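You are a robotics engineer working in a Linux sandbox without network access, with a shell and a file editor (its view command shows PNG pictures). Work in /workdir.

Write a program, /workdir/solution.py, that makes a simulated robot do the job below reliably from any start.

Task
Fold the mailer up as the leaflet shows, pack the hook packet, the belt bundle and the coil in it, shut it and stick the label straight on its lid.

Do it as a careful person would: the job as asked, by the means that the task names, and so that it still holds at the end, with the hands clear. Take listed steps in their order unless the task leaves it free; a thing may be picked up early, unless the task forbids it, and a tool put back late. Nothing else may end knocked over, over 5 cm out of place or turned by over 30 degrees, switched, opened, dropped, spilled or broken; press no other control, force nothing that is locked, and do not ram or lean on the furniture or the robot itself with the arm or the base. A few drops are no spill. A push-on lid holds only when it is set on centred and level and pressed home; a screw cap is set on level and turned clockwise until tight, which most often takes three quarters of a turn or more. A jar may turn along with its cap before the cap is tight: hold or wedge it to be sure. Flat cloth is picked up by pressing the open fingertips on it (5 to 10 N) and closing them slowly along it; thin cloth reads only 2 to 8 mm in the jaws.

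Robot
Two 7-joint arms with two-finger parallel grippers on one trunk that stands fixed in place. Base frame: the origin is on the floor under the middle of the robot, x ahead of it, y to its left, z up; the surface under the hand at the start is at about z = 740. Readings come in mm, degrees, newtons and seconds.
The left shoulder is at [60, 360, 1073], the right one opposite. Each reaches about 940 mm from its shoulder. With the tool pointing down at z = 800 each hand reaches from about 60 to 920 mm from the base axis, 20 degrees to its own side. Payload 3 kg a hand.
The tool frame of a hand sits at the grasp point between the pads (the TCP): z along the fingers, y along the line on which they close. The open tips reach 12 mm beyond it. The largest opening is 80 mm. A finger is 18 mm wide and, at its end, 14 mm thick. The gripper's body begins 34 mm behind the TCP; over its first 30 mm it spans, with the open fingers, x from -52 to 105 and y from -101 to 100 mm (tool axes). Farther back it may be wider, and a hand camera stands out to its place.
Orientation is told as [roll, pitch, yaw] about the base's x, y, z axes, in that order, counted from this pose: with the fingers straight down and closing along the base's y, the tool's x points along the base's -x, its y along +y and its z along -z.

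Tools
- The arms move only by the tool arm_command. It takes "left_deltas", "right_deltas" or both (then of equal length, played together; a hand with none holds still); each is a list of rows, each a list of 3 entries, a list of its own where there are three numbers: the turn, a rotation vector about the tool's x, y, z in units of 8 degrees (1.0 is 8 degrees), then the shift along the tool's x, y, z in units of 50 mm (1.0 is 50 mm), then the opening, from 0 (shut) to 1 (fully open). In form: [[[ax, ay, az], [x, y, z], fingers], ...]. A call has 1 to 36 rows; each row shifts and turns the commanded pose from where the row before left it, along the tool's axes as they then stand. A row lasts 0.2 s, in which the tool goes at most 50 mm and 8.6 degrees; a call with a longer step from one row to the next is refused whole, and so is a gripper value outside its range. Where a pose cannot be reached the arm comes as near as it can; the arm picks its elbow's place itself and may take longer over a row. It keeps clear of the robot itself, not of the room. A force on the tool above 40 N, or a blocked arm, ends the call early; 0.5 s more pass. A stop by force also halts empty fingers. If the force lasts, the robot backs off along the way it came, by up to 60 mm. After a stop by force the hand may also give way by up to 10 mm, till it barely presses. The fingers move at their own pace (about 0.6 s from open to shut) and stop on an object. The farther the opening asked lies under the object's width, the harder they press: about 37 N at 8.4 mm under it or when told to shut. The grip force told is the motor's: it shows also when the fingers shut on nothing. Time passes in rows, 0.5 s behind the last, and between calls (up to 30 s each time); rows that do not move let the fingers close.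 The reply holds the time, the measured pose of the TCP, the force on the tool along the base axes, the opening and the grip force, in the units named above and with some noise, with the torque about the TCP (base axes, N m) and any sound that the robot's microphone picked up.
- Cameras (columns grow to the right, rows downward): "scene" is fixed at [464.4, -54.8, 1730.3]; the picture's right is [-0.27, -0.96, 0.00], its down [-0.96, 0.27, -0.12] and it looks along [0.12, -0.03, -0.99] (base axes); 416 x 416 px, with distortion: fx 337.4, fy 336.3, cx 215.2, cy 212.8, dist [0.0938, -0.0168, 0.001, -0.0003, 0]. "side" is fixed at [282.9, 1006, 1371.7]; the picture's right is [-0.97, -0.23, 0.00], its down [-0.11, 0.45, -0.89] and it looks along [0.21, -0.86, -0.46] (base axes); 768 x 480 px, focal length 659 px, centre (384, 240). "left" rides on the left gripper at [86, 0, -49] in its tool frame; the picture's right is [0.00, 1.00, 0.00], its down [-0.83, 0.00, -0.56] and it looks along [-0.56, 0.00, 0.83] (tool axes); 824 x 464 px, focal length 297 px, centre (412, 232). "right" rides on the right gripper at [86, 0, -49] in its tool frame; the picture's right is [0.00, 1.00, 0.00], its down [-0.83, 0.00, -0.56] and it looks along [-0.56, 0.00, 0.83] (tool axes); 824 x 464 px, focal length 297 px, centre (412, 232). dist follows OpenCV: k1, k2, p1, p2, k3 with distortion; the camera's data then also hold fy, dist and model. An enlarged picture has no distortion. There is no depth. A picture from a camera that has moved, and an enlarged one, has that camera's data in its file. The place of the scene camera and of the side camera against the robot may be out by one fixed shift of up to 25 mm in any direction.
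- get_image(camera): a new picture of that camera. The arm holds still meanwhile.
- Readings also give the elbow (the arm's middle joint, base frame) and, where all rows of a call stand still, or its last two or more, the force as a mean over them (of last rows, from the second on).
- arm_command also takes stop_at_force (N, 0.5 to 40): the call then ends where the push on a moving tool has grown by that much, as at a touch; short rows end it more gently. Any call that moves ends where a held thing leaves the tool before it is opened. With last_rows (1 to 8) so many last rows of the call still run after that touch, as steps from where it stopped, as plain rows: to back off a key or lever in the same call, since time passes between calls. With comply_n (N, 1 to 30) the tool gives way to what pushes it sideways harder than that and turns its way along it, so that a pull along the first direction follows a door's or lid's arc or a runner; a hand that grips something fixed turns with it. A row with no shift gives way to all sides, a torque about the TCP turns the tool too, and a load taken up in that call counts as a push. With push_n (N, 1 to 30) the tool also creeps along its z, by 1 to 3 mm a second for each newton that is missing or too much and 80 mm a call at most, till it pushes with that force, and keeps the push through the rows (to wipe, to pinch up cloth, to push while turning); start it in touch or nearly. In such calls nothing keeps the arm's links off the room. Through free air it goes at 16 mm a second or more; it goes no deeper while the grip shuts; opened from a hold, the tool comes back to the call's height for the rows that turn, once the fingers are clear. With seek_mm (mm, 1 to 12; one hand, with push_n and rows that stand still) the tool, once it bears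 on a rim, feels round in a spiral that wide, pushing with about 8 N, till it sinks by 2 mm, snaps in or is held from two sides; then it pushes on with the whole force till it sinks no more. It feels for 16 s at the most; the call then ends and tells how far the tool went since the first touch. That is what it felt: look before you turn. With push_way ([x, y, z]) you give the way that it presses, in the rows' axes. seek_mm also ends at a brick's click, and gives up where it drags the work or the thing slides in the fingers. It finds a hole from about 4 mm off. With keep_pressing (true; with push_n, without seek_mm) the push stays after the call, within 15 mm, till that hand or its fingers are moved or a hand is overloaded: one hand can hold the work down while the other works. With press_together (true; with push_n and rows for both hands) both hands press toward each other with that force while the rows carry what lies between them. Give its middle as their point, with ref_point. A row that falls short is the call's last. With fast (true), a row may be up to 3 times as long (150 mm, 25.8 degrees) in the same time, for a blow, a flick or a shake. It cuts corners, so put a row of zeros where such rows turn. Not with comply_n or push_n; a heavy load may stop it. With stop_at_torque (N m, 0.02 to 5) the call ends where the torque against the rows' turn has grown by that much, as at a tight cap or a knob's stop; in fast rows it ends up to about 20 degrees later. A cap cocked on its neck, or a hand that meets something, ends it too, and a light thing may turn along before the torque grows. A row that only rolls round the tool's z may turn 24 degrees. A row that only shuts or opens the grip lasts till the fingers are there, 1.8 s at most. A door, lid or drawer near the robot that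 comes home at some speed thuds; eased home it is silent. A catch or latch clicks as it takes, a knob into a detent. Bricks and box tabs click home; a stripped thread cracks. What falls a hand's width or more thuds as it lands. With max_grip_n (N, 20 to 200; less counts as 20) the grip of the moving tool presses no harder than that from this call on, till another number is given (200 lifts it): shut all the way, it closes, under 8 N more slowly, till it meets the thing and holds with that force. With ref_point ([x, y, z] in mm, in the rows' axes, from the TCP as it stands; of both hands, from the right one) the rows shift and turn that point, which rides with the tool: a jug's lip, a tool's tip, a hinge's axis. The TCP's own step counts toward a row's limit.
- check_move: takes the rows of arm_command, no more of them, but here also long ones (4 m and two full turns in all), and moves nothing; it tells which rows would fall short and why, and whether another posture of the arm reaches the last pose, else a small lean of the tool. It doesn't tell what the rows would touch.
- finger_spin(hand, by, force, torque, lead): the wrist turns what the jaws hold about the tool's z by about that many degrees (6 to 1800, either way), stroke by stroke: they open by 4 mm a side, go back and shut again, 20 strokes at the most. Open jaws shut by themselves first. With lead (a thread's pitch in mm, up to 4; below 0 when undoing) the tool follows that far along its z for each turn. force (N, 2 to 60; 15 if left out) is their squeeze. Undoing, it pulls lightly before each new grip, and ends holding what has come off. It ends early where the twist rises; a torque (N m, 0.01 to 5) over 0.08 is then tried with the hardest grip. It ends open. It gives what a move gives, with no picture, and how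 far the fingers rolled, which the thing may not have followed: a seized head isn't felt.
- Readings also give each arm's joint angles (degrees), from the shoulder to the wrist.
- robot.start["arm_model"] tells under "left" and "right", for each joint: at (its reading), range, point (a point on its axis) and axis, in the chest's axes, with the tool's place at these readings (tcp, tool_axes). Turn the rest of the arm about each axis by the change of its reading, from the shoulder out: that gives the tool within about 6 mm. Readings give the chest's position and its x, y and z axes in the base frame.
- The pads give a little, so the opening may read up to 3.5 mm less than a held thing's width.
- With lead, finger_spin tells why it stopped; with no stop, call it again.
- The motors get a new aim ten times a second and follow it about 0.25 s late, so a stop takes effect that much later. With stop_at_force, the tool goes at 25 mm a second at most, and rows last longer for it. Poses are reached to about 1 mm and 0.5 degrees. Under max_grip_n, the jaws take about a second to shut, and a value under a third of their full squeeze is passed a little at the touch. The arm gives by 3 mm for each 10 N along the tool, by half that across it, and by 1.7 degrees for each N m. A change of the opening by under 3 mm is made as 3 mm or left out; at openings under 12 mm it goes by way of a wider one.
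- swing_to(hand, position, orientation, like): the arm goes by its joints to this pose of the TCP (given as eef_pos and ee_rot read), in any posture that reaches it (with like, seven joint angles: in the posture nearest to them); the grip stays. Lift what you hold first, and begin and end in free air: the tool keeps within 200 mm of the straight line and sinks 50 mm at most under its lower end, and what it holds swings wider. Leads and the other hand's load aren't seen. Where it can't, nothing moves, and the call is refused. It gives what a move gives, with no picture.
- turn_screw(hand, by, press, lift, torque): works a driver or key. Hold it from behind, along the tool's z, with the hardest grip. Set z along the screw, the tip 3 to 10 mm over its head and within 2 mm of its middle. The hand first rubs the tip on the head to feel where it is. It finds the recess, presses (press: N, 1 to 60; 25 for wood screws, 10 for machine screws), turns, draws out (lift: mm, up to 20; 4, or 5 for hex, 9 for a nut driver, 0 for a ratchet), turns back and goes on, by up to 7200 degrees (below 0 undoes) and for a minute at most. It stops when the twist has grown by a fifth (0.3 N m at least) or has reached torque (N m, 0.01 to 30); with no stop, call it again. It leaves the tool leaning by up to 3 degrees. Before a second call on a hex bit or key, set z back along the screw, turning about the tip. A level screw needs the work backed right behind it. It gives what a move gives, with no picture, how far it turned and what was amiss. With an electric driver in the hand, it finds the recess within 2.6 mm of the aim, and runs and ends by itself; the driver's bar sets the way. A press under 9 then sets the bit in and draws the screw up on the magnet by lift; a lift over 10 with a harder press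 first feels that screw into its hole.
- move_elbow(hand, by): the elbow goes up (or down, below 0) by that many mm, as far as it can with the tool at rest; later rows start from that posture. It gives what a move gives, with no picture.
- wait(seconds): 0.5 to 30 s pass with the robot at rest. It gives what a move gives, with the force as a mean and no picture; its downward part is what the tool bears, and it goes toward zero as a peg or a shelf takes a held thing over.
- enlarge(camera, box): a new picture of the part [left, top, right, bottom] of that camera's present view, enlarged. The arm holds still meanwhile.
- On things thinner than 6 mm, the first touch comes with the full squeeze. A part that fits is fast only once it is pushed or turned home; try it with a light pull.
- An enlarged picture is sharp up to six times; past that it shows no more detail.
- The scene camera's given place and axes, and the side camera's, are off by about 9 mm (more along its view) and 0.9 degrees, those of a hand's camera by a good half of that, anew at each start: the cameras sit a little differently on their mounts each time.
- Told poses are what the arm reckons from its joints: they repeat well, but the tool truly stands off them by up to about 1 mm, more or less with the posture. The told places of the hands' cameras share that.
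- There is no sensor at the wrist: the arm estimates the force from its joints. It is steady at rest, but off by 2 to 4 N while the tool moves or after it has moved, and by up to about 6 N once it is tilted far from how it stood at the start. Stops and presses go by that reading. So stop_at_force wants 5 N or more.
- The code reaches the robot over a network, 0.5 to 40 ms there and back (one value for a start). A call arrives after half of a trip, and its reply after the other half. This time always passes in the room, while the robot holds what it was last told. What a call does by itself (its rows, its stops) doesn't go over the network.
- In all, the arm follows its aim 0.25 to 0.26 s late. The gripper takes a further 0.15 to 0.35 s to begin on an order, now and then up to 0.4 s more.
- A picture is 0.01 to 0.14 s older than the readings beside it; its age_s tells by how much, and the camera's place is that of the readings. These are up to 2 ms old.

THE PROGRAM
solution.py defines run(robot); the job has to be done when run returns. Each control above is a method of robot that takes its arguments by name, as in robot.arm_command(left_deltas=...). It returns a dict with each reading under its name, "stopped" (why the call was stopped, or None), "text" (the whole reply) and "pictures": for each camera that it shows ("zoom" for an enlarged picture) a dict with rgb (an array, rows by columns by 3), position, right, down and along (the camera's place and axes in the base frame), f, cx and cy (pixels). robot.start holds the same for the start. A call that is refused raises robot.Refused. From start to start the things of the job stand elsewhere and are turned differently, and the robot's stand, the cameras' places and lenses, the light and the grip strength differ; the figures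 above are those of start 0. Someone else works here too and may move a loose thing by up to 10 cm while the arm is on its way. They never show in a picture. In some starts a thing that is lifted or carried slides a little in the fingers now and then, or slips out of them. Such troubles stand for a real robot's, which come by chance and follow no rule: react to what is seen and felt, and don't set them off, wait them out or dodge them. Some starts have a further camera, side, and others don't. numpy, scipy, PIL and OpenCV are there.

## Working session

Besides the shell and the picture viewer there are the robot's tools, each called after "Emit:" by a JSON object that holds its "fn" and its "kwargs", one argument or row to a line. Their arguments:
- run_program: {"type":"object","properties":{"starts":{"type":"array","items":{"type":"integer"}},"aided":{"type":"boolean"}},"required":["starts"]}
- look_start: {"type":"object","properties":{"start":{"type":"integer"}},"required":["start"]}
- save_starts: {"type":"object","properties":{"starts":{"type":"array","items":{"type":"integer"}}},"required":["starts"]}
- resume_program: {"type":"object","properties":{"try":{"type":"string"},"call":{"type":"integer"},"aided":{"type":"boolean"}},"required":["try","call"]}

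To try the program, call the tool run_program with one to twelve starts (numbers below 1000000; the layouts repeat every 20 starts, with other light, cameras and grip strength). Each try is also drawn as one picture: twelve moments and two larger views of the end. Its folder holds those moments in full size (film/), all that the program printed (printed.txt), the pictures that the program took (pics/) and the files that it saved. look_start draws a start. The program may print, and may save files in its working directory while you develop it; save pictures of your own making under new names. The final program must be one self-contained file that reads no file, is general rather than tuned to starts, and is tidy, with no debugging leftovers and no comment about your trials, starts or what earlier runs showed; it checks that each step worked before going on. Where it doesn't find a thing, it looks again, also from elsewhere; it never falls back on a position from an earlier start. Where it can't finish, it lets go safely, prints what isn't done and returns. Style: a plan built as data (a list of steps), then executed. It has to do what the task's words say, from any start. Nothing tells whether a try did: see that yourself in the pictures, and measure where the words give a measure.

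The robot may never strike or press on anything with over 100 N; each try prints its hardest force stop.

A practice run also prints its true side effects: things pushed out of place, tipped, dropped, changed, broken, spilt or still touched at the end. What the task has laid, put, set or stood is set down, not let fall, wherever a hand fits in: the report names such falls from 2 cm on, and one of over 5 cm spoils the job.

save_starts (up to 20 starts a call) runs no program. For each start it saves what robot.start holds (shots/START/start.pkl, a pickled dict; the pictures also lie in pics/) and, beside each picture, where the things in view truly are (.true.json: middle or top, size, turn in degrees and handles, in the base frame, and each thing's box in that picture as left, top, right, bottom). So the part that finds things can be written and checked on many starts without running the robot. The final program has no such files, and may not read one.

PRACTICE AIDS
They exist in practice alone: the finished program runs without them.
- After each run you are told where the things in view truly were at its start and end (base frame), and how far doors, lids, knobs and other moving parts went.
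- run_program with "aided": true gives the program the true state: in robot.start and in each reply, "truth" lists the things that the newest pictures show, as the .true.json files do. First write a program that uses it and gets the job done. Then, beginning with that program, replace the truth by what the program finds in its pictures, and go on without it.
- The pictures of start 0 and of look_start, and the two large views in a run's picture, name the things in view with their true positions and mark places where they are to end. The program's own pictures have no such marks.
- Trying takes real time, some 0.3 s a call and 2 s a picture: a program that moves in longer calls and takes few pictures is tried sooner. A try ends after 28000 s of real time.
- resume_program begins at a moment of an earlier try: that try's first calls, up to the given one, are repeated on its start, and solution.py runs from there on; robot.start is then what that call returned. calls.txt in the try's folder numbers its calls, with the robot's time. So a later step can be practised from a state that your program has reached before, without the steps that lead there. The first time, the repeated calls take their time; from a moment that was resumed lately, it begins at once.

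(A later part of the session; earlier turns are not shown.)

```bash
cd /workdir; cat src/b_model.py src/d_job.py
```

```text
# ---------------------------------------------------------------- the mailer

CARD = 3.0
BOX_HEIGHT = 72.0


def both_halves(points):
    """The outline that is made of these points and their mirror images across the middle line."""
    return points + [(-u, v) for u, v in points[::-1]]


def panels():
    """Each panel of the flat blank as (parent, heading away from its crease, the crease's distance, outline).

    The mailer's frame has its origin under the middle of the base, u to the right and v toward the lid."""
    corner = [(67 + 20 * np.cos(a), 271 + 20 * np.sin(a)) for a in np.radians([0, 22, 45, 68, 90])]
    notch = [(11 * np.cos(a), -122 + 11 * np.sin(a)) for a in np.radians([0, 35, 70])]
    ear = [(100, 58), (149.5, 58), (149.5, 105), (125, 119), (100, 121)]
    table = {
        "base": (None, 0, 0, both_halves([(103, -54), (103, 54)])),
        "front": ("base", -90, 54, both_halves([(100, -54), (100, -122)] + notch)),
        "back": ("base", 90, 54, both_halves([(100, 54), (100, 123)])),
        "lid": ("back", 90, 123, both_halves([(92, 123), (92, 228)])),
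        "flap": ("lid", 90, 228, both_halves([(87, 228)] + corner)),
    }
    for side in HANDS:
        for name, parent, reach, outline in [
            ("wing", "lid", 92, [(92, 125.5), (113, 132), (135, 150), (151, 170.5), (151, 200.5), (92, 221.5)]),
            ("front ear", "front", 100, [(u, -v) for u, v in ear]),
            ("back ear", "back", 100, ear),
            ("outer", "base", 103, [(103, -55.5), (172, -55.5), (172, 55.5), (103, 55.5)]),
            ("top", ("outer", side), 172, [(172, -51), (179, -51), (179, 51), (172, 51)]),
            ("inner", ("top", side), 179, [(179, -51), (246.5, -48.5), (246.5, 48.5), (179, 51)]),
        ]:
            table[name, side] = (parent, 90 - 90 * side, reach, [(side * u, v) for u, v in outline])
    return table


PANELS = panels()


def folded(panel, folds):
    """Rotation and shift that take a panel's points from the flat blank to where these folds put them."""
    parent, outward, reach, _ = PANELS[panel]
    if parent is None:
        return np.eye(3), np.zeros(3)
    rotation, shift = folded(parent, folds)
    crease = np.array([*(reach * ray(outward)), CARD / 2])
    own = turn([*(folds.get(panel, 0.0) * ray(outward - 90)), 0])
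    return rotation @ own, rotation @ (crease - own @ crease) + shift


def panel_point(panel, flat, folds):
    """Where a point (u, v, height over the middle of the card) of a panel lies in the mailer's frame."""
    rotation, shift = folded(panel, folds)
    return (np.asarray(flat, float) + [0, 0, CARD / 2]) @ rotation.T + shift


def edgewise(inward, camera):
    """Tool axes that lie in a panel's plane, with the fingers and the camera at these headings."""
    x, z = np.array([*ray(camera), 0]), np.array([*ray(inward), 0])
    return np.column_stack([x, np.cross(z, x), z])


@dataclass(frozen=True)
class Pinch:
    """A hold on a panel: the fingertips' place and the headings of fingers and camera, all as in the flat blank."""
    panel: object
    spot: tuple
    inward: float
    camera: float

    def way(self, frame, folds, gap=0, rows=1):
        axes = folded(self.panel, folds)[0] @ edgewise(self.inward, self.camera)
        return frame.way(panel_point(self.panel, [*self.spot, 0], folds), axes, gap, rows=rows)


@dataclass
class Mailer:
    """Where the mailer lies and how far each crease is folded, in degrees."""
    frame: Frame
    folds: dict = field(default_factory=dict)

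    def angle(self, crease):
        return self.folds.get(crease, 0.0)

    def slab(self, panel):
        """The frame in which a panel has the coordinates that it had in the flat blank."""
        rotation, shift = folded(panel, self.folds)
        return Frame(self.frame.point(shift), self.frame.axes @ rotation)

    def slabs(self):
        return [self.slab(panel) for panel in PANELS]


def along_outline(outline, step):
    """Points spread along a closed outline, and its direction at each."""
    points, directions = [], []
    for start, end in zip(outline, np.roll(outline, -1, axis=0)):
        count = max(1, round(norm(end - start) / step))
        points += [start + (end - start) * (index + 0.5) / count for index in range(count)]
        directions += [(end - start) / norm(end - start)] * count
    return np.array(points), np.array(directions)


class Body:
    """Convex slabs of one thickness, with points along the rims of both faces of each."""

    def __init__(self, outlines, thickness, step, dark_edges=False):
        self.thickness, self.dark_edges = thickness, dark_edges
        self.corners, rims, tangents, owners = [], [], [], []
        for index, outline in enumerate(outlines):
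            outline = np.array(outline, float)
            points, directions = along_outline(outline, step)
            self.corners.append(np.array([(u, v, z) for z in (0, thickness) for u, v in outline]))
            for z in {0, thickness}:
                rims.append(np.insert(points, 2, z, axis=1))
                tangents.append(np.insert(directions, 2, 0, axis=1))
                owners += [index] * len(points)
        self.rim, self.tangent, self.owner = np.vstack(rims), np.vstack(tangents), np.array(owners)

    def rim_points(self, slabs, ahead=0.0):
        axes, origins = np.array([slab.axes for slab in slabs]), np.array([slab.origin for slab in slabs])
        return np.einsum("nij,nj->ni", axes[self.owner], self.rim + ahead * self.tangent) + origins[self.owner]


def rectangle(half_u, half_v):
    return both_halves([(half_u, -half_v), (half_u, half_v)])


def circle(radius):
    return [radius * ray(angle) for angle in range(0, 360, 12)]


@dataclass(frozen=True)
class Item:
    """A thing to pack: its colour as shares of red, green and blue, its size, and its place across the mailer."""
    name: str
    colour: tuple
    length: float
    width: float
    place: float

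    @property
    def round(self):
        return self.length == self.width

    @property
    def grip(self):
        """The height of the fingertips over the item's foot."""
        return 4.0 if self.round else 7.0

    @property
    def body(self):
        outline = circle(self.width / 2) if self.round else rectangle(self.length / 2, self.width / 2)
        return Body([outline], ITEM_HEIGHT, 3.0)


ITEM_HEIGHT = 16.0
ITEMS = [Item("belt bundle", (0.19, 0.50, 0.31), 54.0, 54.0, 46.5),
         Item("coil", (0.59, 0.30, 0.11), 52.0, 52.0, -46.5),
         Item("hook packet", (0.18, 0.31, 0.51), 70.0, 40.0, 0.0)]
CARD_COLOUR = (0.41, 0.333, 0.257)
BLANK = Body([outline for *_, outline in PANELS.values()], CARD, 6.0, dark_edges=True)
LABEL = Body([rectangle(30, 45)], 0.0, 3.0)
LABEL_HEIGHT = 75.0  # of the label on its feeder
PEEL_BAR = -21.4     # the label's free end overhangs from here on, counted from its middle
FEEDER = np.array(both_halves([(30, -45), (60, -21), (60, 97)]), float)   # with the label, in the label's frame


# ---------------------------------------------------------------- the bench and what is on it

ROBOT_FRONT = 185.0  # the blank must not come nearer to the robot
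OVERHANG = 11.0      # of the blank over the bench's edge, where its front wall is lifted
MIDDLE = 40.0        # from the middle of the base toward the lid: the point that the blank is turned about
SURVEY = [(520, 130, 90, 22), (420, 190, 0, 25), (620, 190, 180, 25), (400, 400, 0, 25), (650, 380, 180, 25)]

# Rectangles ((u from, to), (v from, to)) in the mailer's frame.
BLANK_ZONES = [((-250, 250), (-54, 54)), ((-150, 150), (-122, 210)), ((-88, 88), (210, 291))]
HAND_ZONES = [((0, 305), (-120, 170)), ((0, 430), (-35, 35))]   # where the right hand is as low as the feeder
BOX_ZONES = [((-110, 160), (-60, 130))]                         # the folded box with its open lid
WORK_ZONE = ((-300, 300), (-500, 300))                          # where no loose thing may lie


def distance_to(zone, frame, points):
    """How far points on the bench lie from a rectangle of a frame; below zero inside it."""
    low, high = np.transpose(zone)
    local = (points[..., :2] - frame.origin[:2]) @ frame.axes[:2, :2]
    beyond = np.maximum(low - local, local - high)
    return norm(np.maximum(beyond, 0)) + np.minimum(beyond.max(axis=-1), 0)


class Job:
    """What is known of the bench and of the things on it."""

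    def __init__(self, robot):
        self.arms = Arms(robot)
        self.eyes = Eyes(self.arms)
        self.mailer = self.label = self.feeder = None
        self.items, self.packed, self.doubts = {}, set(), {}
        self.edge = self.back = self.bare = self.spot = None
        self.labelled = False

    @property
    def place(self):
        """Where the mailer is worked on."""
        return level(*self.spot, -90)

    @property
    def flat_place(self):
        """The same as long as the lid lies flat and needs room."""
        return level(min(self.spot[0], self.back - 300), self.spot[1], -90)

    @property
    def edge_place(self):
        return level(self.edge - OVERHANG + 122, self.spot[1], -90)

    def expect(self, folds, doubt=12.0):
        """Notes what creases should now be like; the next look measures them."""
        self.mailer.folds.update(folds)
        self.doubts.update(dict.fromkeys(folds, doubt))

    def views(self, ways):
        self.arms.travel({side: [way] for side, way in ways.items()})
        for side in ways:
            self.arms.straighten(side)
        return [self.eyes.view(side) for side in ways]

    def look(self):
        """Draws both hands back to the mailer's sides and finds it anew."""
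        middle, views = level(*self.mailer.frame.point((0, MIDDLE, 0))[:2], -90), []
        for swing in (0, 35, -35):
            views += self.views({side: lookout(middle, (0, 0, 45), 90 - side * (90 + swing), 48, 430)
                                 for side in HANDS})
            if self.find_mailer(views):
                return
        raise Failed("the mailer is not to be found")

    def find_mailer(self, views):
        mailer, share = self.eyes.mailer(views, self.mailer, self.doubts)
        if share < 0.6:
            flat = self.mailer.angle("back") < 20 and self.eyes.blank(views)
            guess = Mailer(flat.frame, self.mailer.folds) if flat else self.mailer
            mailer, share = self.eyes.mailer(views, guess, self.doubts, 6.0 if flat else 50.0)
        if share >= 0.6:
            self.mailer, self.doubts = mailer, {}
        return share >= 0.6

    def crowding(self, frame, zones, margin=30.0):
        """Grows as these zones of a frame come within the margin of the feeder."""
        return max(0.0, margin - min(distance_to(zone, frame, self.feeder).min() for zone in zones)) ** 2

    def blank_crowding(self, frame):
        """Grows as the flat blank comes near the feeder, the leaflet or the robot."""
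        x = frame.point([(u, v, 0) for us, vs in BLANK_ZONES for u in us for v in vs])[:, 0]
        return self.crowding(frame, BLANK_ZONES) + max(0.0, x.max() + 10 - self.back, ROBOT_FRONT - x.min()) ** 2

    def let_go(self):
        """Opens both hands and lifts them clear, wherever they are."""
        arms = self.arms
        for side in HANDS:
            arms.aim[side] = arms.pose(side)
            if arms.tip(side)[2] < BENCH + 220:
                arms.send({side: [Way(gap=min(OPEN, arms.width(side) + 20), rows=4)]})
                clear = Way(*arms.aim[side]).back(50)
                arms.send({side: [clear, Way(np.array([*clear.point[:2], BENCH + 260]))]})


def survey(job):
    """Finds the blank, the things to pack, the label and the bounds of the free bench."""
    eyes, views = job.eyes, []
    for count, (x, y, camera, tilt) in enumerate(SURVEY, 1):
        views += job.views({side: lookout(level(x, -side * y, 0), (0, 0, 0), -side * camera, tilt, 420)
                            for side in HANDS})
        blank = count >= 3 and eyes.blank(views)
        job.mailer = blank and eyes.calibrate(views, blank)
        if job.mailer:
            job.edge, job.back, job.bare = eyes.front_edge(views), eyes.back_limit(views, job.mailer), eyes.bare(views)
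            job.label = eyes.label(views, job.edge)
            job.items = {item: eyes.item(views, item) for item in ITEMS}
            if job.label and all(job.items.values()):
                job.feeder = job.label.point(np.insert(along_outline(FEEDER, 20)[0], 2, 0, axis=1))
                job.spot = choose_spot(job)
                return
    raise Failed("not everything was found")


def choose_spot(job):
    """The work place nearest to the middle at which blank and hands keep clear of the feeder."""
    def cost(spot):
        job.spot = spot
        return (job.crowding(job.place, HAND_ZONES, 15) + job.crowding(job.edge_place, BLANK_ZONES)
                + job.crowding(job.flat_place, BLANK_ZONES) + 0.2 * abs(spot[0] - 480) + 0.1 * abs(spot[1]))

    nearest = max(460, job.edge + 115)
    return min(((x, y) for x in nearest + np.arange(0, 50, 10) for y in range(-20, 220, 10)), key=cost)


def choose_lid_spot(job):
    """The same for the folded box, which needs less room, while the hands have to reach farther for its lid."""
    nearest = max(450, job.edge + 85)
    return min(((x, y) for x in nearest + np.arange(0, 40, 10) for y in range(-10, 220, 10)),
               key=lambda spot: job.crowding(level(*spot, -90), BOX_ZONES) + 0.1 * norm(np.subtract(spot, (465, -10))))


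# ---------------------------------------------------------------- sliding the flat blank

SKIM = 1.0                         # height of fingertips that push the flat card
CORNER = np.array([159.0, 69.5])   # of a shut hand that stands between an ear and a side wall


@dataclass(frozen=True)
class Cage:
    """Shut fingers in two opposite inner corners of the blank; the right hand's corner has these signs of u and v."""
    u: int
    v: int

    def way(self, side, frame, slack, z, rows=1):
        corner = side * (CORNER + slack) * (self.u, self.v)
        return frame.way((*corner, z), tool(90 - 90 * side * self.u), 0, rows=rows)

    def cost(self, job, frames):
        """Low if the hands stay side by side and clear of the feeder while the blank goes through these frames."""
        zones = [np.sort(np.array(zone) * [[side * self.u], [side * self.v]])
                 for side in HANDS for zone in (((109, 190), (-32, 171)), ((190, 264), (54, 85)))]
        apart = np.array([-2 * frame.axes[1, :2] @ (CORNER * (self.u, self.v)) for frame in frames])
        cramped = sum(cramp(side, self.way(side, frame, 0, 10)) ** 2 for side in HANDS for frame in frames)
        return (sum(3 * job.crowding(frame, zones, 25) for frame in frames) + cramped
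                + 100 * (np.maximum(110 - apart, 0) ** 2).sum() + 0.02 * (350 - apart.min()))


CAGES = [Cage(u, v) for u in (1, -1) for v in (1, -1)]


def pose_of(frame):
    """The x and y of the blank's middle, and its yaw within half a turn of facing the robot."""
    return (*frame.point((0, MIDDLE, 0))[:2], wrap(frame.yaw + 90) - 90)


def between(job, poses, step):
    """Frames of the blank along straight legs between poses, a step apart at most."""
    legs = [np.linspace(start, end, int(norm((end - start) * (1, 1, 5.6)) / step) + 2)[1:]
            for start, end in zip(np.array(poses), np.array(poses[1:]))]
    return [level(*pose).moved(0, -MIDDLE, 0) for pose in np.vstack([poses[:1], *legs])]


def plan_slide(job):
    """The legs, as (cage, start, end), that take the blank to a free place, turn it there and bring it to the edge."""
    start, goal = pose_of(job.mailer.frame), pose_of(job.edge_place)

    def plan(centre):
        poses = [start, (*centre, start[2]), (*centre, np.clip(start[2], -178, -2)), (*centre, -90), goal]
        legs = [leg for leg in zip(poses, poses[1:]) if norm(np.subtract(*leg)) > 4] or [(start, goal)]
        frames = [between(job, leg, 60) for leg in legs]
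        costs = [{cage: cage.cost(job, stretch) for cage in CAGES} for stretch in frames]
        total, cages = min(((sum(map(dict.get, costs, cages)) + 100 * len(list(groupby(cages))), cages)
                            for cages in product(CAGES, repeat=len(legs))), key=lambda option: option[0])
        total += sum(map(job.blank_crowding, sum(frames, []))) + 0.3 * norm(np.diff(poses, axis=0)[:, :2]).sum()
        return total, [(cage, *leg) for cage, leg in zip(cages, legs)]

    centres = [(x, y) for x in np.arange(max(goal[0], 440), 640, 40) for y in range(-120, 240, 40)]
    return min(map(plan, [start[:2], goal[:2]] + centres), key=lambda option: option[0])[1]


def at_edge(job):
    frame, goal = job.mailer.frame, job.edge_place
    u, v, _ = goal.local(frame.point((FRONT_PINCH.spot[0], -122, 0)))
    return abs(u - FRONT_PINCH.spot[0]) < 15 and abs(v + 122) < 4 and abs(wrap(frame.yaw - goal.yaw)) < 4


def slide_blank(job):
    """Makes the next stroke of the blank's way to the bench's edge."""
    arms, eyes = job.arms, job.eyes
    cage, legs = next(groupby(plan_slide(job), key=lambda leg: leg[0]))
    start = job.mailer.frame
    frames = between(job, [pose_of(start)] + [end for *_, end in legs], 11.5)
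    arms.travel({side: [cage.way(side, start, 9, z) for z in (110, 9)] for side in HANDS})
    seen, share = eyes.mailer([eyes.view(side) for side in HANDS], job.mailer, {})
    if share < 0.35 or norm(seen.frame.origin - start.origin) > 6:
        raise Failed("the blank is not between the fingers")
    arms.work({side: [cage.way(side, start, 7, SKIM, rows=6), Way()] for side in HANDS})
    if max(arms.tip(side)[2] for side in HANDS) > BENCH + CARD - 0.7:
        raise Failed("a finger stands on the blank")
    job.mailer.frame = frames[-1]
    arms.work({side: [cage.way(side, start, 0, SKIM, rows=3)] + [cage.way(side, frame, 0, SKIM) for frame in frames]
               + [Way(rows=2)] for side in HANDS})
    arms.travel({side: [cage.way(side, frames[-1], 5, z) for z in (4, 110)] for side in HANDS})


# ---------------------------------------------------------------- the things to pack

CARRY = 26.0         # things are carried this low, to be safe if they slip


def in_the_way(job):
    """A test for points on the bench: would a thing there be hit by the blank or by the hands that fold it?"""
    frames = [frame for _, *leg in plan_slide(job) for frame in between(job, leg, 50)]

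    def test(points, margin=0.0):
        swept = np.min([distance_to(zone, frame, points) for frame in frames for zone in BLANK_ZONES], axis=0)
        return (swept < 50 + margin) | (distance_to(WORK_ZONE, job.place, points) < margin)
    return test


def way_is_clear(job):
    return not in_the_way(job)(np.array([frame.origin for frame in job.items.values()])).any()


def clear_the_way(job):
    """Moves the things that are in the way to the nearest bare places on the left."""
    arms, blocked = job.arms, in_the_way(job)
    cells = GRID[::4, ::4]
    roomy = cv2.distanceTransform(np.uint8(job.bare), cv2.DIST_L2, 5)[::4, ::4] * CELL > 45
    places = cells[roomy & (cells[..., 0] < min(700, job.back - 80)) & (cells[..., 1] > job.spot[1])]
    places = places[~blocked(places, 12.0) & (norm(places - SHOULDERS[LEFT][:2]) > 320)]
    for item in sorted(ITEMS, key=lambda item: -job.items[item].origin[1]):
        if blocked(job.items[item].origin):
            frame = pick(job, item)
            room = np.min([norm(places - job.items[other].origin[:2]) for other in ITEMS if other != item], axis=0)
            goal = min(zip(norm(places - frame.origin[:2]) + 10 * np.maximum(105 - room, 0), map(tuple, places)))[1]
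            job.items[item] = goal = level(*goal, frame.yaw)
            held = Way(*arms.aim[LEFT])
            arms.travel({LEFT: [frame.carrying(held, goal)]})
            check_item(job, item)
            arms.work({LEFT: [frame.carrying(held, goal.moved(0, 0, 0.5 - CARRY), rows=8)]})
            arms.leave(LEFT, item.width + 18, 60)


def over_item(job, item, z, gap=None, rows=1):
    """The upright left hand over an item, turned so that the fingers have room and the hand keeps off the mailer."""
    frame, others = job.items[item], np.array([job.items[other].origin for other in ITEMS if other != item])
    standing = BLANK.rim_points(job.mailer.slabs())
    standing = standing[standing[:, 2] > BENCH + 35]

    def cost(camera):
        hand = level(*frame.origin[:2], camera)
        fingers = distance_to(((-9, 9), (-item.width / 2 - 25, item.width / 2 + 25)), hand, others).min() - 35
        body = min(distance_to(zone, hand, standing).min(initial=100)
                   for zone in (((-50, 31), (-101, 101)), ((0, 105), (-16, 16))))
        return max(0, 10 - fingers) + max(0, 20 - body) + 0.02 * abs(camera - 135)

    cameras = range(0, 250, 15) if item.round else [frame.yaw + turns * 180 for turns in (-1, 0, 1, 2)]
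    camera = min((camera for camera in cameras if -10 <= camera <= 260), key=cost)
    return level(*frame.origin[:2], 0).way((0, 0, z), tool(camera), gap, rows=rows)


def search_item(job, item):
    """Looks for an item around the place where it last was."""
    around, views = level(*job.items[item].origin[:2], 0), []
    for camera in (90, 180, 10):
        views += job.views({LEFT: lookout(around, (0, 0, 0), camera, 22, 380)})
        frame = job.eyes.item(views, item)
        if frame:
            return frame
    raise Failed(f"the {item.name} is not to be found")


def pick(job, item):
    """Lifts an item a little with the left hand; gives the frame in which it lay."""
    arms, over = job.arms, partial(over_item, job, item)
    for _ in range(4):
        arms.travel({LEFT: [over(120, OPEN), over(55)]})
        before, seen = job.items[item], job.eyes.item([job.eyes.view(LEFT)], item)
        job.items[item] = seen or search_item(job, item)
        if seen and norm(seen.origin - before.origin) < 20:
            arms.travel({LEFT: [over(30, item.width + 22)]})
            arms.work({LEFT: [over(item.grip, rows=7), Way(gap=0, rows=5), over(item.grip + CARRY, rows=3)]})
            check_item(job, item)
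            return seen
    raise Failed(f"the {item.name} does not stay where it is seen")


def check_item(job, item):
    if abs(job.arms.width(LEFT) - item.width) > 6:
        raise Failed(f"the {item.name} is not in the fingers")


def pack(job, item):
    """Sets an item down in the mailer; a round one is then nudged toward its side wall."""
    arms, frame, side = job.arms, job.mailer.frame, np.sign(item.place)
    axes, z = about_y(-15 * side) @ tool(-90), 17 if side else 28

    def way(u, height, gap=None, rows=1):
        return frame.way((u, 2, height), axes, gap, rows=rows)

    pick(job, item)
    job.items[item] = level(*frame.point((-240, -5, 0))[:2], frame.yaw + 90)
    arms.travel({LEFT: [frame.way((-240, -5, item.grip + CARRY), tool(-90))]})
    check_item(job, item)
    arms.travel({LEFT: [frame.way((-200, -5, 105), tool(-90)), way(0.6 * item.place, 105), way(0.8 * item.place, 70)]})
    arms.work({LEFT: [way(item.place, z, rows=8), Way(gap=item.width + 6, rows=4)]})
    if side:
        arms.work({LEFT: [way(item.place + 3 * side, z + 1, item.width - 8, 4),
                          way(item.place - 2 * side, z + 4, item.width + 4, 3)]})
    arms.travel({LEFT: [way(0.8 * item.place, 70), way(0.6 * item.place, 110), frame.way((0, 5, 150), tool(-90), OPEN)]})
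    seen = job.eyes.item([job.eyes.view(LEFT)], item, CARD)
    if seen and (abs(frame.local(seen.origin)[:2]) < (80, 35)).all():
        job.packed.add(item)
        job.items[item] = seen
```

```bash
cd /workdir; cat src/e_steps.py src/f_plan.py
```

```text
# ---------------------------------------------------------------- front and back walls

FRONT_PINCH = Pinch("front", (36, -103), 90, 0)
WING_PINCH = Pinch(("wing", LEFT), (-129, 185), -25, -115)
FLAP_PINCH = Pinch("flap", (52, 270), -90, 0)
FRONT_HOLDS = {side: Pinch("front", (70 * side, -102), 90 + 15 * side, 90 - 75 * side) for side in HANDS}


def closing(start, end=0):
    """Openings for shutting the hand in steps, so that one finger can be kept in place meanwhile."""
    return [*np.arange(start - 10, end + 15, -10.0), end]


def lift_front(job):
    """Gets the flat front wall into the right hand.

    A finger reaches down past the overhanging edge and lifts it while the left hand backs the blank's far end;
    the hand then leans until the edge rests on that finger, and shuts."""
    arms, frame, place = job.arms, job.mailer.frame, job.flat_place

    def stop(frame, slack, z, rows=1):
        return frame.way((-106 - max(slack, 0), 222 + slack, z), tool(-90, 12, -90), 0, at=(9, 0, TIP), rows=rows)

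    def lip(frame, slack, z, lean, depth, gap=OPEN, rows=1):
        spot = (FRONT_PINCH.spot[0], -122 - slack, z)
        return finger_way(frame, NEAR, spot, tool(0, lean, -90), gap, depth, rows)

    arms.travel({LEFT: [stop(frame, 8, z) for z in (130, 6)], RIGHT: [lip(frame, 6, z, 10, 6) for z in (130, 12)]})
    arms.work({LEFT: [stop(frame, 6, SKIM, 4), stop(frame, -7.5, SKIM, 6)],
               RIGHT: [lip(frame, 5, 0, 10, 6), lip(frame, 0, 0, 10, 6)]})
    arms.work({RIGHT: [lip(frame, -1, 50, 20, 6, rows=7)]})
    job.mailer.frame = place
    arms.work({LEFT: [stop(place, -7.5, SKIM, 14)], RIGHT: [lip(place, -1, 50, 48, 6)]})
    arms.work({RIGHT: [lip(place, -1, 50, 48, 20, rows=6)]})
    arms.work({RIGHT: [lip(place, -1, 49, 48, 20, gap, 3) for gap in closing(OPEN)] + [Way(rows=4)]})
    arms.travel({LEFT: [stop(place, 15, 5), stop(place, 15, 150), place.way((-260, 120, 220), tool(-130))]})
    arms.check_grip(RIGHT)


def fold_front(job):
    """Folds the front wall well over, so that it springs back to nearly upright."""
    arms, place = job.arms, job.flat_place
    if job.mailer.angle("front") > 28:
        arms.take(RIGHT, FRONT_PINCH.way(job.mailer.frame, job.mailer.folds, 60))
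    elif at_edge(job):
        lift_front(job)
    else:
        return slide_blank(job)
    job.mailer.frame = place
    job.expect({"front": 77})
    arms.work({RIGHT: [FRONT_PINCH.way(place, {"front": angle}, rows=3) for angle in (60, 75, 90, 105, 118, 128)]})
    arms.wait(9)
    arms.work({RIGHT: [FRONT_PINCH.way(place, {"front": angle}, rows=2) for angle in (110, 95, 80)]})
    arms.leave(RIGHT, 40)


def wing_way(frame, back, lid, wing=0, gap=0, rows=3):
    return WING_PINCH.way(frame, {"back": back, "lid": lid, ("wing", LEFT): wing}, gap, rows)


def presser(frame, z, rows=1):
    """The open right hand on the flat right side of the blank."""
    return frame.way((215, 0, z), tool(0), 66, rows=rows)


def lift_wing(job):
    """The right hand tilts the blank by its front wall, so that the left hand can take the flat lid by a wing."""
    arms, frame, front = job.arms, job.flat_place, {"front": job.mailer.angle("front")}
    arms.take(RIGHT, FRONT_PINCH.way(job.mailer.frame, front, 50))
    job.mailer.frame = frame
    rolled, pitched = frame.turned(about_y(12), (175, 0, 0)), frame.turned(about_x(18), (0, -54, 0))
    arms.work({RIGHT: [FRONT_PINCH.way(frame, front), FRONT_PINCH.way(rolled, front, rows=6)]})
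    arms.take(LEFT, wing_way(rolled.moved(0, 0, -8), 0, 0, 20, OPEN, 1))
    arms.work({LEFT: [wing_way(pitched, 0, 0, 25, rows=8)], RIGHT: [FRONT_PINCH.way(pitched, front)]})
    arms.leave(RIGHT, 40, 60)
    arms.travel({RIGHT: [presser(frame, 110), presser(frame, 50)]})
    arms.work({LEFT: [wing_way(frame.moved(0, 4, 0), 30, 0, 25, rows=8)], RIGHT: [presser(frame, 6)]})


def fold_back(job):
    """Swings the lid over by its wing until the back wall takes a set, and bends the lid back meanwhile."""
    arms, start = job.arms, job.mailer.angle("back")
    if start < 30:
        lift_wing(job)
    else:
        arms.travel({RIGHT: [presser(job.mailer.frame, z) for z in (150, 10)]})
    frame = job.mailer.frame
    arms.work({RIGHT: [presser(frame, -3, 7)]})
    arms.press(RIGHT, 28)
    if start >= 30:
        arms.take(LEFT, WING_PINCH.way(frame, job.mailer.folds, 70))
    job.expect({"back": 83, "lid": -32, ("back ear", LEFT): -14, ("back ear", RIGHT): -14})
    inward = 1.0
    for stroke in ([(45, 0, 12), (60, -3), (75, -3), (90, -12)], [(110, -30)], [(122, -42)], [(131, -51)],
                   [(139, -58)], [(146, -60)], [(152, -62)]):
        ways = [wing_way(frame.moved(0, *(-inward * ray(folds[0]))), *folds) for folds in stroke if folds[0] > start]
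        arms.work({LEFT: ways})
        back = stroke[-1][0]
        strain = (frame.local(arms.pose(LEFT)[0]) - frame.local(arms.aim[LEFT][0]))[1:] @ ray(back) - 1
        if back <= 90:
            inward -= strain
        elif back < 140:
            frame = frame.moved(0, np.clip(strain / ray(back)[0], -6, 6), 0)
        elif arms.read(LEFT, "contact_force")[2] > 23:
            break
    arms.wait(9)
    arms.work({LEFT: [wing_way(frame, *folds) for folds in ((120, -42), (100, -32), (86, -24))]})
    arms.leave(LEFT, 30, 60)
    arms.travel({RIGHT: [presser(frame, 140)]})


# ---------------------------------------------------------------- ears and side walls

def hold_front(job, side):
    """Takes the front wall, stands it upright at the work place and presses it down; gives the hand's pose."""
    arms, hold, upright = job.arms, FRONT_HOLDS[side], {"front": 90}
    arms.take(side, hold.way(job.mailer.frame, job.mailer.folds, 50))
    arms.work({side: [hold.way(job.mailer.frame, upright, rows=2), hold.way(job.place, upright, rows=2)]})
    job.mailer.frame = job.place
    job.doubts.update(dict.fromkeys(("front", "back", "lid"), 6.0))
    return arms.bear_down(side)


def hook(frame, side, u, v, z, gap=70, rows=1):
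    """The hand reaching in from one side, leaning far out; its far finger is at v."""
    return finger_way(frame, FAR, (side * u, v, z), tool(90 + 90 * side, 50, 90 - 90 * side), gap, rows=rows)


def nudge_back(job, side):
    """Draws a back wall that leans outward upright again by the lid's wing."""
    arms, frame = job.arms, job.place
    if job.mailer.angle("back") < 81:
        behind = panel_point("lid", (0, 170, 0), job.mailer.folds)[1] + 30
        above = hook(frame, side, 200, 20, 170)
        arms.travel({side: [above, hook(frame, side, 200, behind, 110), hook(frame, side, 139, behind, 103)]})
        arms.work({side: [hook(frame, side, 139, 90, 103, rows=3), hook(frame, side, 139, 62, 103, rows=4)]})
        arms.travel({side: [hook(frame, side, 139, 110, 103), hook(frame, side, 200, 110, 120), above]})
        job.expect({"back": 84}, 6.0)


def hook_back_ear(job, side):
    """Brings a back ear out from under the lid's wing."""
    arms, frame = job.arms, job.place
    arms.travel({side: [hook(frame, side, u, 95, z) for u, z in ((200, 110), (185, 40), (133, 20))]})
    arms.work({side: [hook(frame, side, u, v, 20, gap, 3) for u, v, gap in ((133, 56, 70), (127, 38, 50), (116, 24, 30))]
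               + [Way(rows=5)]})
    arms.travel({side: [hook(frame, side, *place, 30) for place in ((135, 45, 20), (185, 45, 60), (200, 30, 120))]})


def push_ear(job, side, end, wall):
    """Sweeps an ear far over with the shut fingers, so that it springs back to square."""
    arms, frame = job.arms, job.place
    ear = ("back ear" if end == FAR else "front ear", side)

    def way(angle, out=0, up=0, rows=1):
        lean = np.interp(angle, [-25, 0, 45, 110], [38, 33, 20, 5]) if end == FAR else 0
        height = np.interp(angle, [30, 110], [40, 35]) if end == FAR else 36
        radius = np.interp(angle, [0, 60, 90, 120], [37, 33, 35, 31])
        axes = about_y(side * np.interp(angle, [60, 120], [0, 4])) @ tool(-90, lean, -90)
        touch = panel_point(ear, (side * (100 + radius), end * (54 + height), -CARD / 2),
                            {"front": wall, "back": wall, ear: angle})
        corner = (end * np.interp(angle, [75, 105], [9, -9]), -side * np.sign(axes[0, 1]) * 14, TIP)
        return frame.way(touch + [side * out, 0, up], axes, 0, at=corner, rows=rows)

    first, last = (15, 154) if end == FAR else (-16, 158)
    job.expect({ear: 90})
    arms.travel({side: [way(first, 30, 70), way(first, 25)]})
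    arms.work({side: [way(angle, rows=2) for angle in (first, 30, 60, 80, 100, 120, 140, last)]})
    arms.wait(6)
    arms.travel({side: [way(130), way(105), way(105, 45), way(105, 70, 80)]})


def fold_ears(job, side):
    hold_front(job, -side)
    nudge_back(job, side)
    if job.mailer.angle(("front ear", side)) < 75:
        push_ear(job, side, NEAR, 90)
    if job.mailer.angle(("back ear", side)) < 30:
        hook_back_ear(job, side)
    if job.mailer.angle(("back ear", side)) < 75:
        push_ear(job, side, FAR, 79)
    job.arms.leave(-side)


def leading(frame, side, u, z, lean=0, gap=70, rows=3):
    """The hand across a side of the mailer; the place is that of the outer corner of its inner finger."""
    axes = about_y(side * lean) @ tool(-90)
    return frame.way((side * u, -3, z), axes, gap, at=(0, -side * np.sign(axes[0, 1]) * (gap / 2 + 14), TIP), rows=rows)


def fold_side(job, side):
    """Rolls a side over the ears: one finger lifts and pushes it in, the hand squeezes it and the palm locks it."""
    arms, frame = job.arms, job.place
    held = hold_front(job, -side)
    nudge_back(job, side)
    arms.travel({side: [leading(frame, side, 270, 130, 20, rows=1)]})
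    arms.work({-side: [frame.carrying(held, frame.turned(about_y(-12 * side), (-155 * side, 0, 0)), 6)]})
    arms.travel({side: [leading(frame, side, 262, 60, 20, rows=1)]})
    arms.work({side: [leading(frame, side, 231, 60, 20)]})
    arms.work({side: [leading(frame, side, 211, 63, 20)], -side: [replace(held, rows=8)]})
    arms.bear_down(-side)
    job.expect({(panel, side): 90 for panel in ("outer", "top", "inner")})
    arms.work({side: [leading(frame, side, *place) for place in (
        (188, 88, 18), (158, 106, 13), (125, 116, 8), (98, 118, 4), (72, 110), (54, 90), (48, 70), (48, 55))]})
    for u, z, gap in ((48, 42, 55), (56, 33, 42), (70, 29, 24)):
        arms.send({side: [leading(frame, side, u, z, gap=gap), Way(rows=2)]})
    arms.send({-side: [replace(held, gap=20, rows=4)]})
    for z, gap in ((31, 7), (20, 7), (13, 7), (13, 20)):
        arms.send({side: [frame.way((side * 99.7, -3, z), tool(-90), gap, rows=5), Way(rows=2)]})
    arms.travel({side: [frame.way((side * 99.7, -3, 120), tool(-90))], -side: [held.back(70)]})


# ---------------------------------------------------------------- the lid

def hold_side(job):
    """The left hand takes the left wall, squares the mailer at the work place and presses it down."""
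    def way(frame, gap, rows=1):
        return frame.way((-99.7, -27, 54), tool(-90, 32, -90), gap, rows=rows)

    job.arms.take(LEFT, way(job.mailer.frame, 40))
    job.arms.work({LEFT: [way(job.place, 0, 2)]})
    job.mailer.frame = job.place
    job.doubts["lid"] = 10.0
    job.arms.bear_down(LEFT, 6.5)


def fold_wing(job, side):
    """Pushes a wing forward from behind, then squeezes it against the lid so that it springs back to square."""
    arms, job.spot = job.arms, choose_lid_spot(job)
    if side == LEFT:
        hold_front(job, RIGHT)
    else:
        hold_side(job)
    lid = Mailer(job.place, {"back": 90, "lid": min(job.mailer.angle("lid"), -22)}).slab("lid")

    def way(u, ahead, gap, slant=70, v=184, rows=4):
        """The leading finger's outer face stands `ahead` of the lid; the fingers slant inward from along the lid."""
        axes = edgewise(-90 - side * slant, -90 + side * (90 - slant))
        return lid.way((side * u, v, CARD / 2 + ahead - 14 - gap / 2), axes, gap, rows=rows)

    above = job.place.way((side * 190, 60, 250), tool(90 - 90 * side), 0)
    job.expect({("wing", side): 93, "lid": -16})
    arms.travel({side: [above, way(155, -22, 0, 30, 250, 1), way(140, -22, 0, 35, rows=1)]})
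    arms.work({side: [way(*place) for place in ((138, 20, 0, 35), (128, 48, 0, 40), (110, 60, 0, 50), (100, 58, 50, 60),
                                                (80, 54, 46), (66, 50, 40), (62, 34, 17))]})
    arms.wait(6)
    arms.work({side: [way(62, 55, 50)]})
    arms.travel({side: [way(105, 70, 70, 60, rows=1), way(135, 70, 70, 35, 240, 1), replace(above, gap=70)]})
    arms.leave(-side)


def fold_flap(job):
    arms, frame = job.arms, job.place

    def way(lid, flap, gap=0, rows=3):
        return FLAP_PINCH.way(frame, {"back": 90, "lid": lid, "flap": flap}, gap, rows)

    hold_side(job)
    arms.travel({RIGHT: [frame.way((120, 100, 290), tool(0), 70)]})
    arms.take(RIGHT, FLAP_PINCH.way(frame, job.mailer.folds, 70))
    job.expect({"flap": 43, "lid": -15})
    arms.work({RIGHT: [way(-42, 35), way(-45, 70), way(-45, 100)]})
    arms.wait(3)
    arms.work({RIGHT: [way(-38, 58)]})
    arms.leave(RIGHT, 30, 50)
    arms.leave(LEFT)


def shut_lid(job):
    """Takes lid and flap in the open fork of the fingers, leads the flap in behind the front wall and presses home."""
    arms, frame = job.arms, job.place

    def fork(lid, flap, gap, lean, off=0, rows=3):
        spot = panel_point("flap", (52, 263, -CARD / 2 - off), {"back": 90, "lid": lid, "flap": flap})
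        return finger_way(frame, NEAR, spot, tool(0, lean, -90), gap, rows=rows)

    def heel(lid, gap, lean, rows=3):
        spot = panel_point("lid", (52, 193, -CARD / 2), {"back": 90, "lid": lid})
        return finger_way(frame, FAR, spot, tool(0, lean, -90), gap, rows=rows)

    hold_side(job)
    arms.travel({RIGHT: [frame.way((52, 110, 285), tool(0, -15, -90), 55), fork(-38, 55, 55, -32, 30, 1)]})
    arms.work({RIGHT: [fork(lid, flap, 55, -32) for lid, flap in ((-33, 57), (-22, 70), (-12, 88), (-5, 105), (-2, 120))]
               + [fork(-2, 120, 38, -32, rows=4)]})
    arms.leave(LEFT, 40, 60)
    arms.travel({LEFT: [frame.way((-260, -100, 220), tool(-110))]})
    job.expect({"lid": 92, "flap": 88})
    arms.work({RIGHT: [fork(lid, 120, 38, lid - 30) for lid in (15, 30, 42, 49, 54, 60, 66)]})
    arms.work({RIGHT: [heel(66, 48, 24, 4), heel(69, 78, 8, 4)]})
    arms.work({RIGHT: [heel(lid, 78, 0) for lid in (78, 86, 92, 95)]})
    arms.wait(10)
    arms.travel({RIGHT: [Way(arms.aim[RIGHT][0] + 90 * UP)]})


# ---------------------------------------------------------------- the label

LABEL_PLACE = 20.0   # right of the middle of the lid, as on the leaflet


def peel_label(job):
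    """Bends the label's free end up with one finger, pinches it and peels it off the feeder."""
    arms, eyes = job.arms, job.eyes
    job.label = label = eyes.label(job.views({RIGHT: lookout(job.label, (0, 0, 0), 0, 30, 200)}), job.edge)
    if not label:
        raise Failed("there is no label on the feeder")

    def way(v, z, gap=OPEN, rows=2):
        return finger_way(label, NEAR, (0, v, z), tool(0, 12, -90), gap, 14, rows)

    arms.travel({RIGHT: [way(-54, 50)]})
    arms.work({RIGHT: [way(-54, 0, rows=4)] + [way(*((PEEL_BAR, 0) + 22.5 * ray(180 - angle))) for angle in (0, 20, 40, 60)]
               + [way(-24, 25, gap) for gap in range(80, -1, -10)] + [Way(rows=3)]})
    arms.work({RIGHT: [way(-15, 45, 0, 4), way(-5, 70, 0, 4), way(-10, 130, 0, 6)]})


def lay_label(job):
    """Rolls the hanging label out on the lid from its far end, holds it down to free the finger, and dabs it on."""
    arms, lid = job.arms, job.mailer.frame.moved(LABEL_PLACE, 0, BOX_HEIGHT)

    def way(finger, v, z, lean, gap=0, rows=3):
        return finger_way(lid, finger, (0, v, z), tool(0, lean, -90), gap, rows=rows)

    arms.travel({RIGHT: [way(NEAR, -5, 110, 45, rows=1)]})
    arms.work({RIGHT: [way(NEAR, *place) for place in ((-5, 60, 45), (-9, 53, 45), (-14, 47, 45), (-18, 40, 45),
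                                                      (-21.7, 29, 45), (-22.5, 20, 30), (-23.4, 14, 12), (-24, 10, -6))]})
    arms.send({RIGHT: [way(NEAR, -24, 10, -6, gap, 2) for gap in (8, 16, 24)] + [Way(rows=2)]})
    arms.work({RIGHT: [way(FAR, 0, z, -6, 24, 4) for z in (1, -4)]})
    arms.work({RIGHT: [way(FAR, 0, -4, -6, gap, 2) for gap in range(28, 68, 4)]})
    arms.travel({RIGHT: [way(FAR, 0, 45, -6, 64, 1)]})
    for v in (-32, -11, 13, 35):
        above, down = (lid.way((0, v, z), tool(-90), 20, rows=rows) for z, rows in ((8, 2), (-4, 6)))
        arms.work({RIGHT: [above, down, above]})
    arms.travel({RIGHT: [lid.way((0, 0, 100), tool(-90), OPEN)]})


def stick_label(job):
    peel_label(job)
    lay_label(job)
    job.labelled = True


# ---------------------------------------------------------------- the plan

@dataclass
class Step:
    """Something to do, the check that it is done, and how often to try."""
    name: str
    act: Callable
    done: Callable
    tries: int = 3


def folded_to(least, *creases):
    return lambda job: all(job.mailer.angle(crease) >= least for crease in creases)


PLAN = [
    Step("find everything", survey, lambda job: job.spot is not None, tries=2),
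    Step("move the loose things aside", clear_the_way, way_is_clear, tries=5),
    Step("slide the blank to the bench's edge", slide_blank, at_edge, tries=6),
    Step("fold the front wall up", fold_front, folded_to(65, "front"), tries=6),
    Step("fold the back wall up", fold_back, folded_to(72, "back")),
    *[Step(f"fold the {HANDS[side]} ears in", partial(fold_ears, side=side),
           folded_to(75, ("front ear", side), ("back ear", side))) for side in (LEFT, RIGHT)],
    *[Step(f"roll and lock the {HANDS[side]} wall", partial(fold_side, side=side),
           folded_to(82, ("outer", side))) for side in (RIGHT, LEFT)],
    *[Step(f"pack the {item.name}", partial(pack, item=item),
           lambda job, item=item: item in job.packed, tries=4) for item in ITEMS],
    *[Step(f"fold the {HANDS[side]} wing in", partial(fold_wing, side=side),
           folded_to(84, ("wing", side))) for side in (LEFT, RIGHT)],
    Step("fold the tuck flap", fold_flap, folded_to(32, "flap")),
    Step("shut the lid", shut_lid, folded_to(85, "lid")),
    Step("stick the label on", stick_label, lambda job: job.labelled, tries=2),
]


def carry_out(job, step):
    """Acts and looks until the step's check holds; raises Failed if it never does."""
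    for _ in range(step.tries):
        if step.done(job):
            return
        try:
            step.act(job)
        except (Failed, job.arms.robot.Refused) as reason:
            print(f"Trouble at '{step.name}': {reason}")
            job.let_go()
        if job.mailer:
            job.look()
    if not step.done(job):
        raise Failed("the check does not hold")


def run(robot):
    job = Job(robot)
    for index, step in enumerate(PLAN):
        try:
            carry_out(job, step)
        except (Failed, robot.Refused) as reason:
            job.let_go()
            print(f"Gave up ({reason}). Not done: {'; '.join(rest.name for rest in PLAN[index:])}.")
            return
    print("The mailer is folded, packed, shut and labelled.")
```

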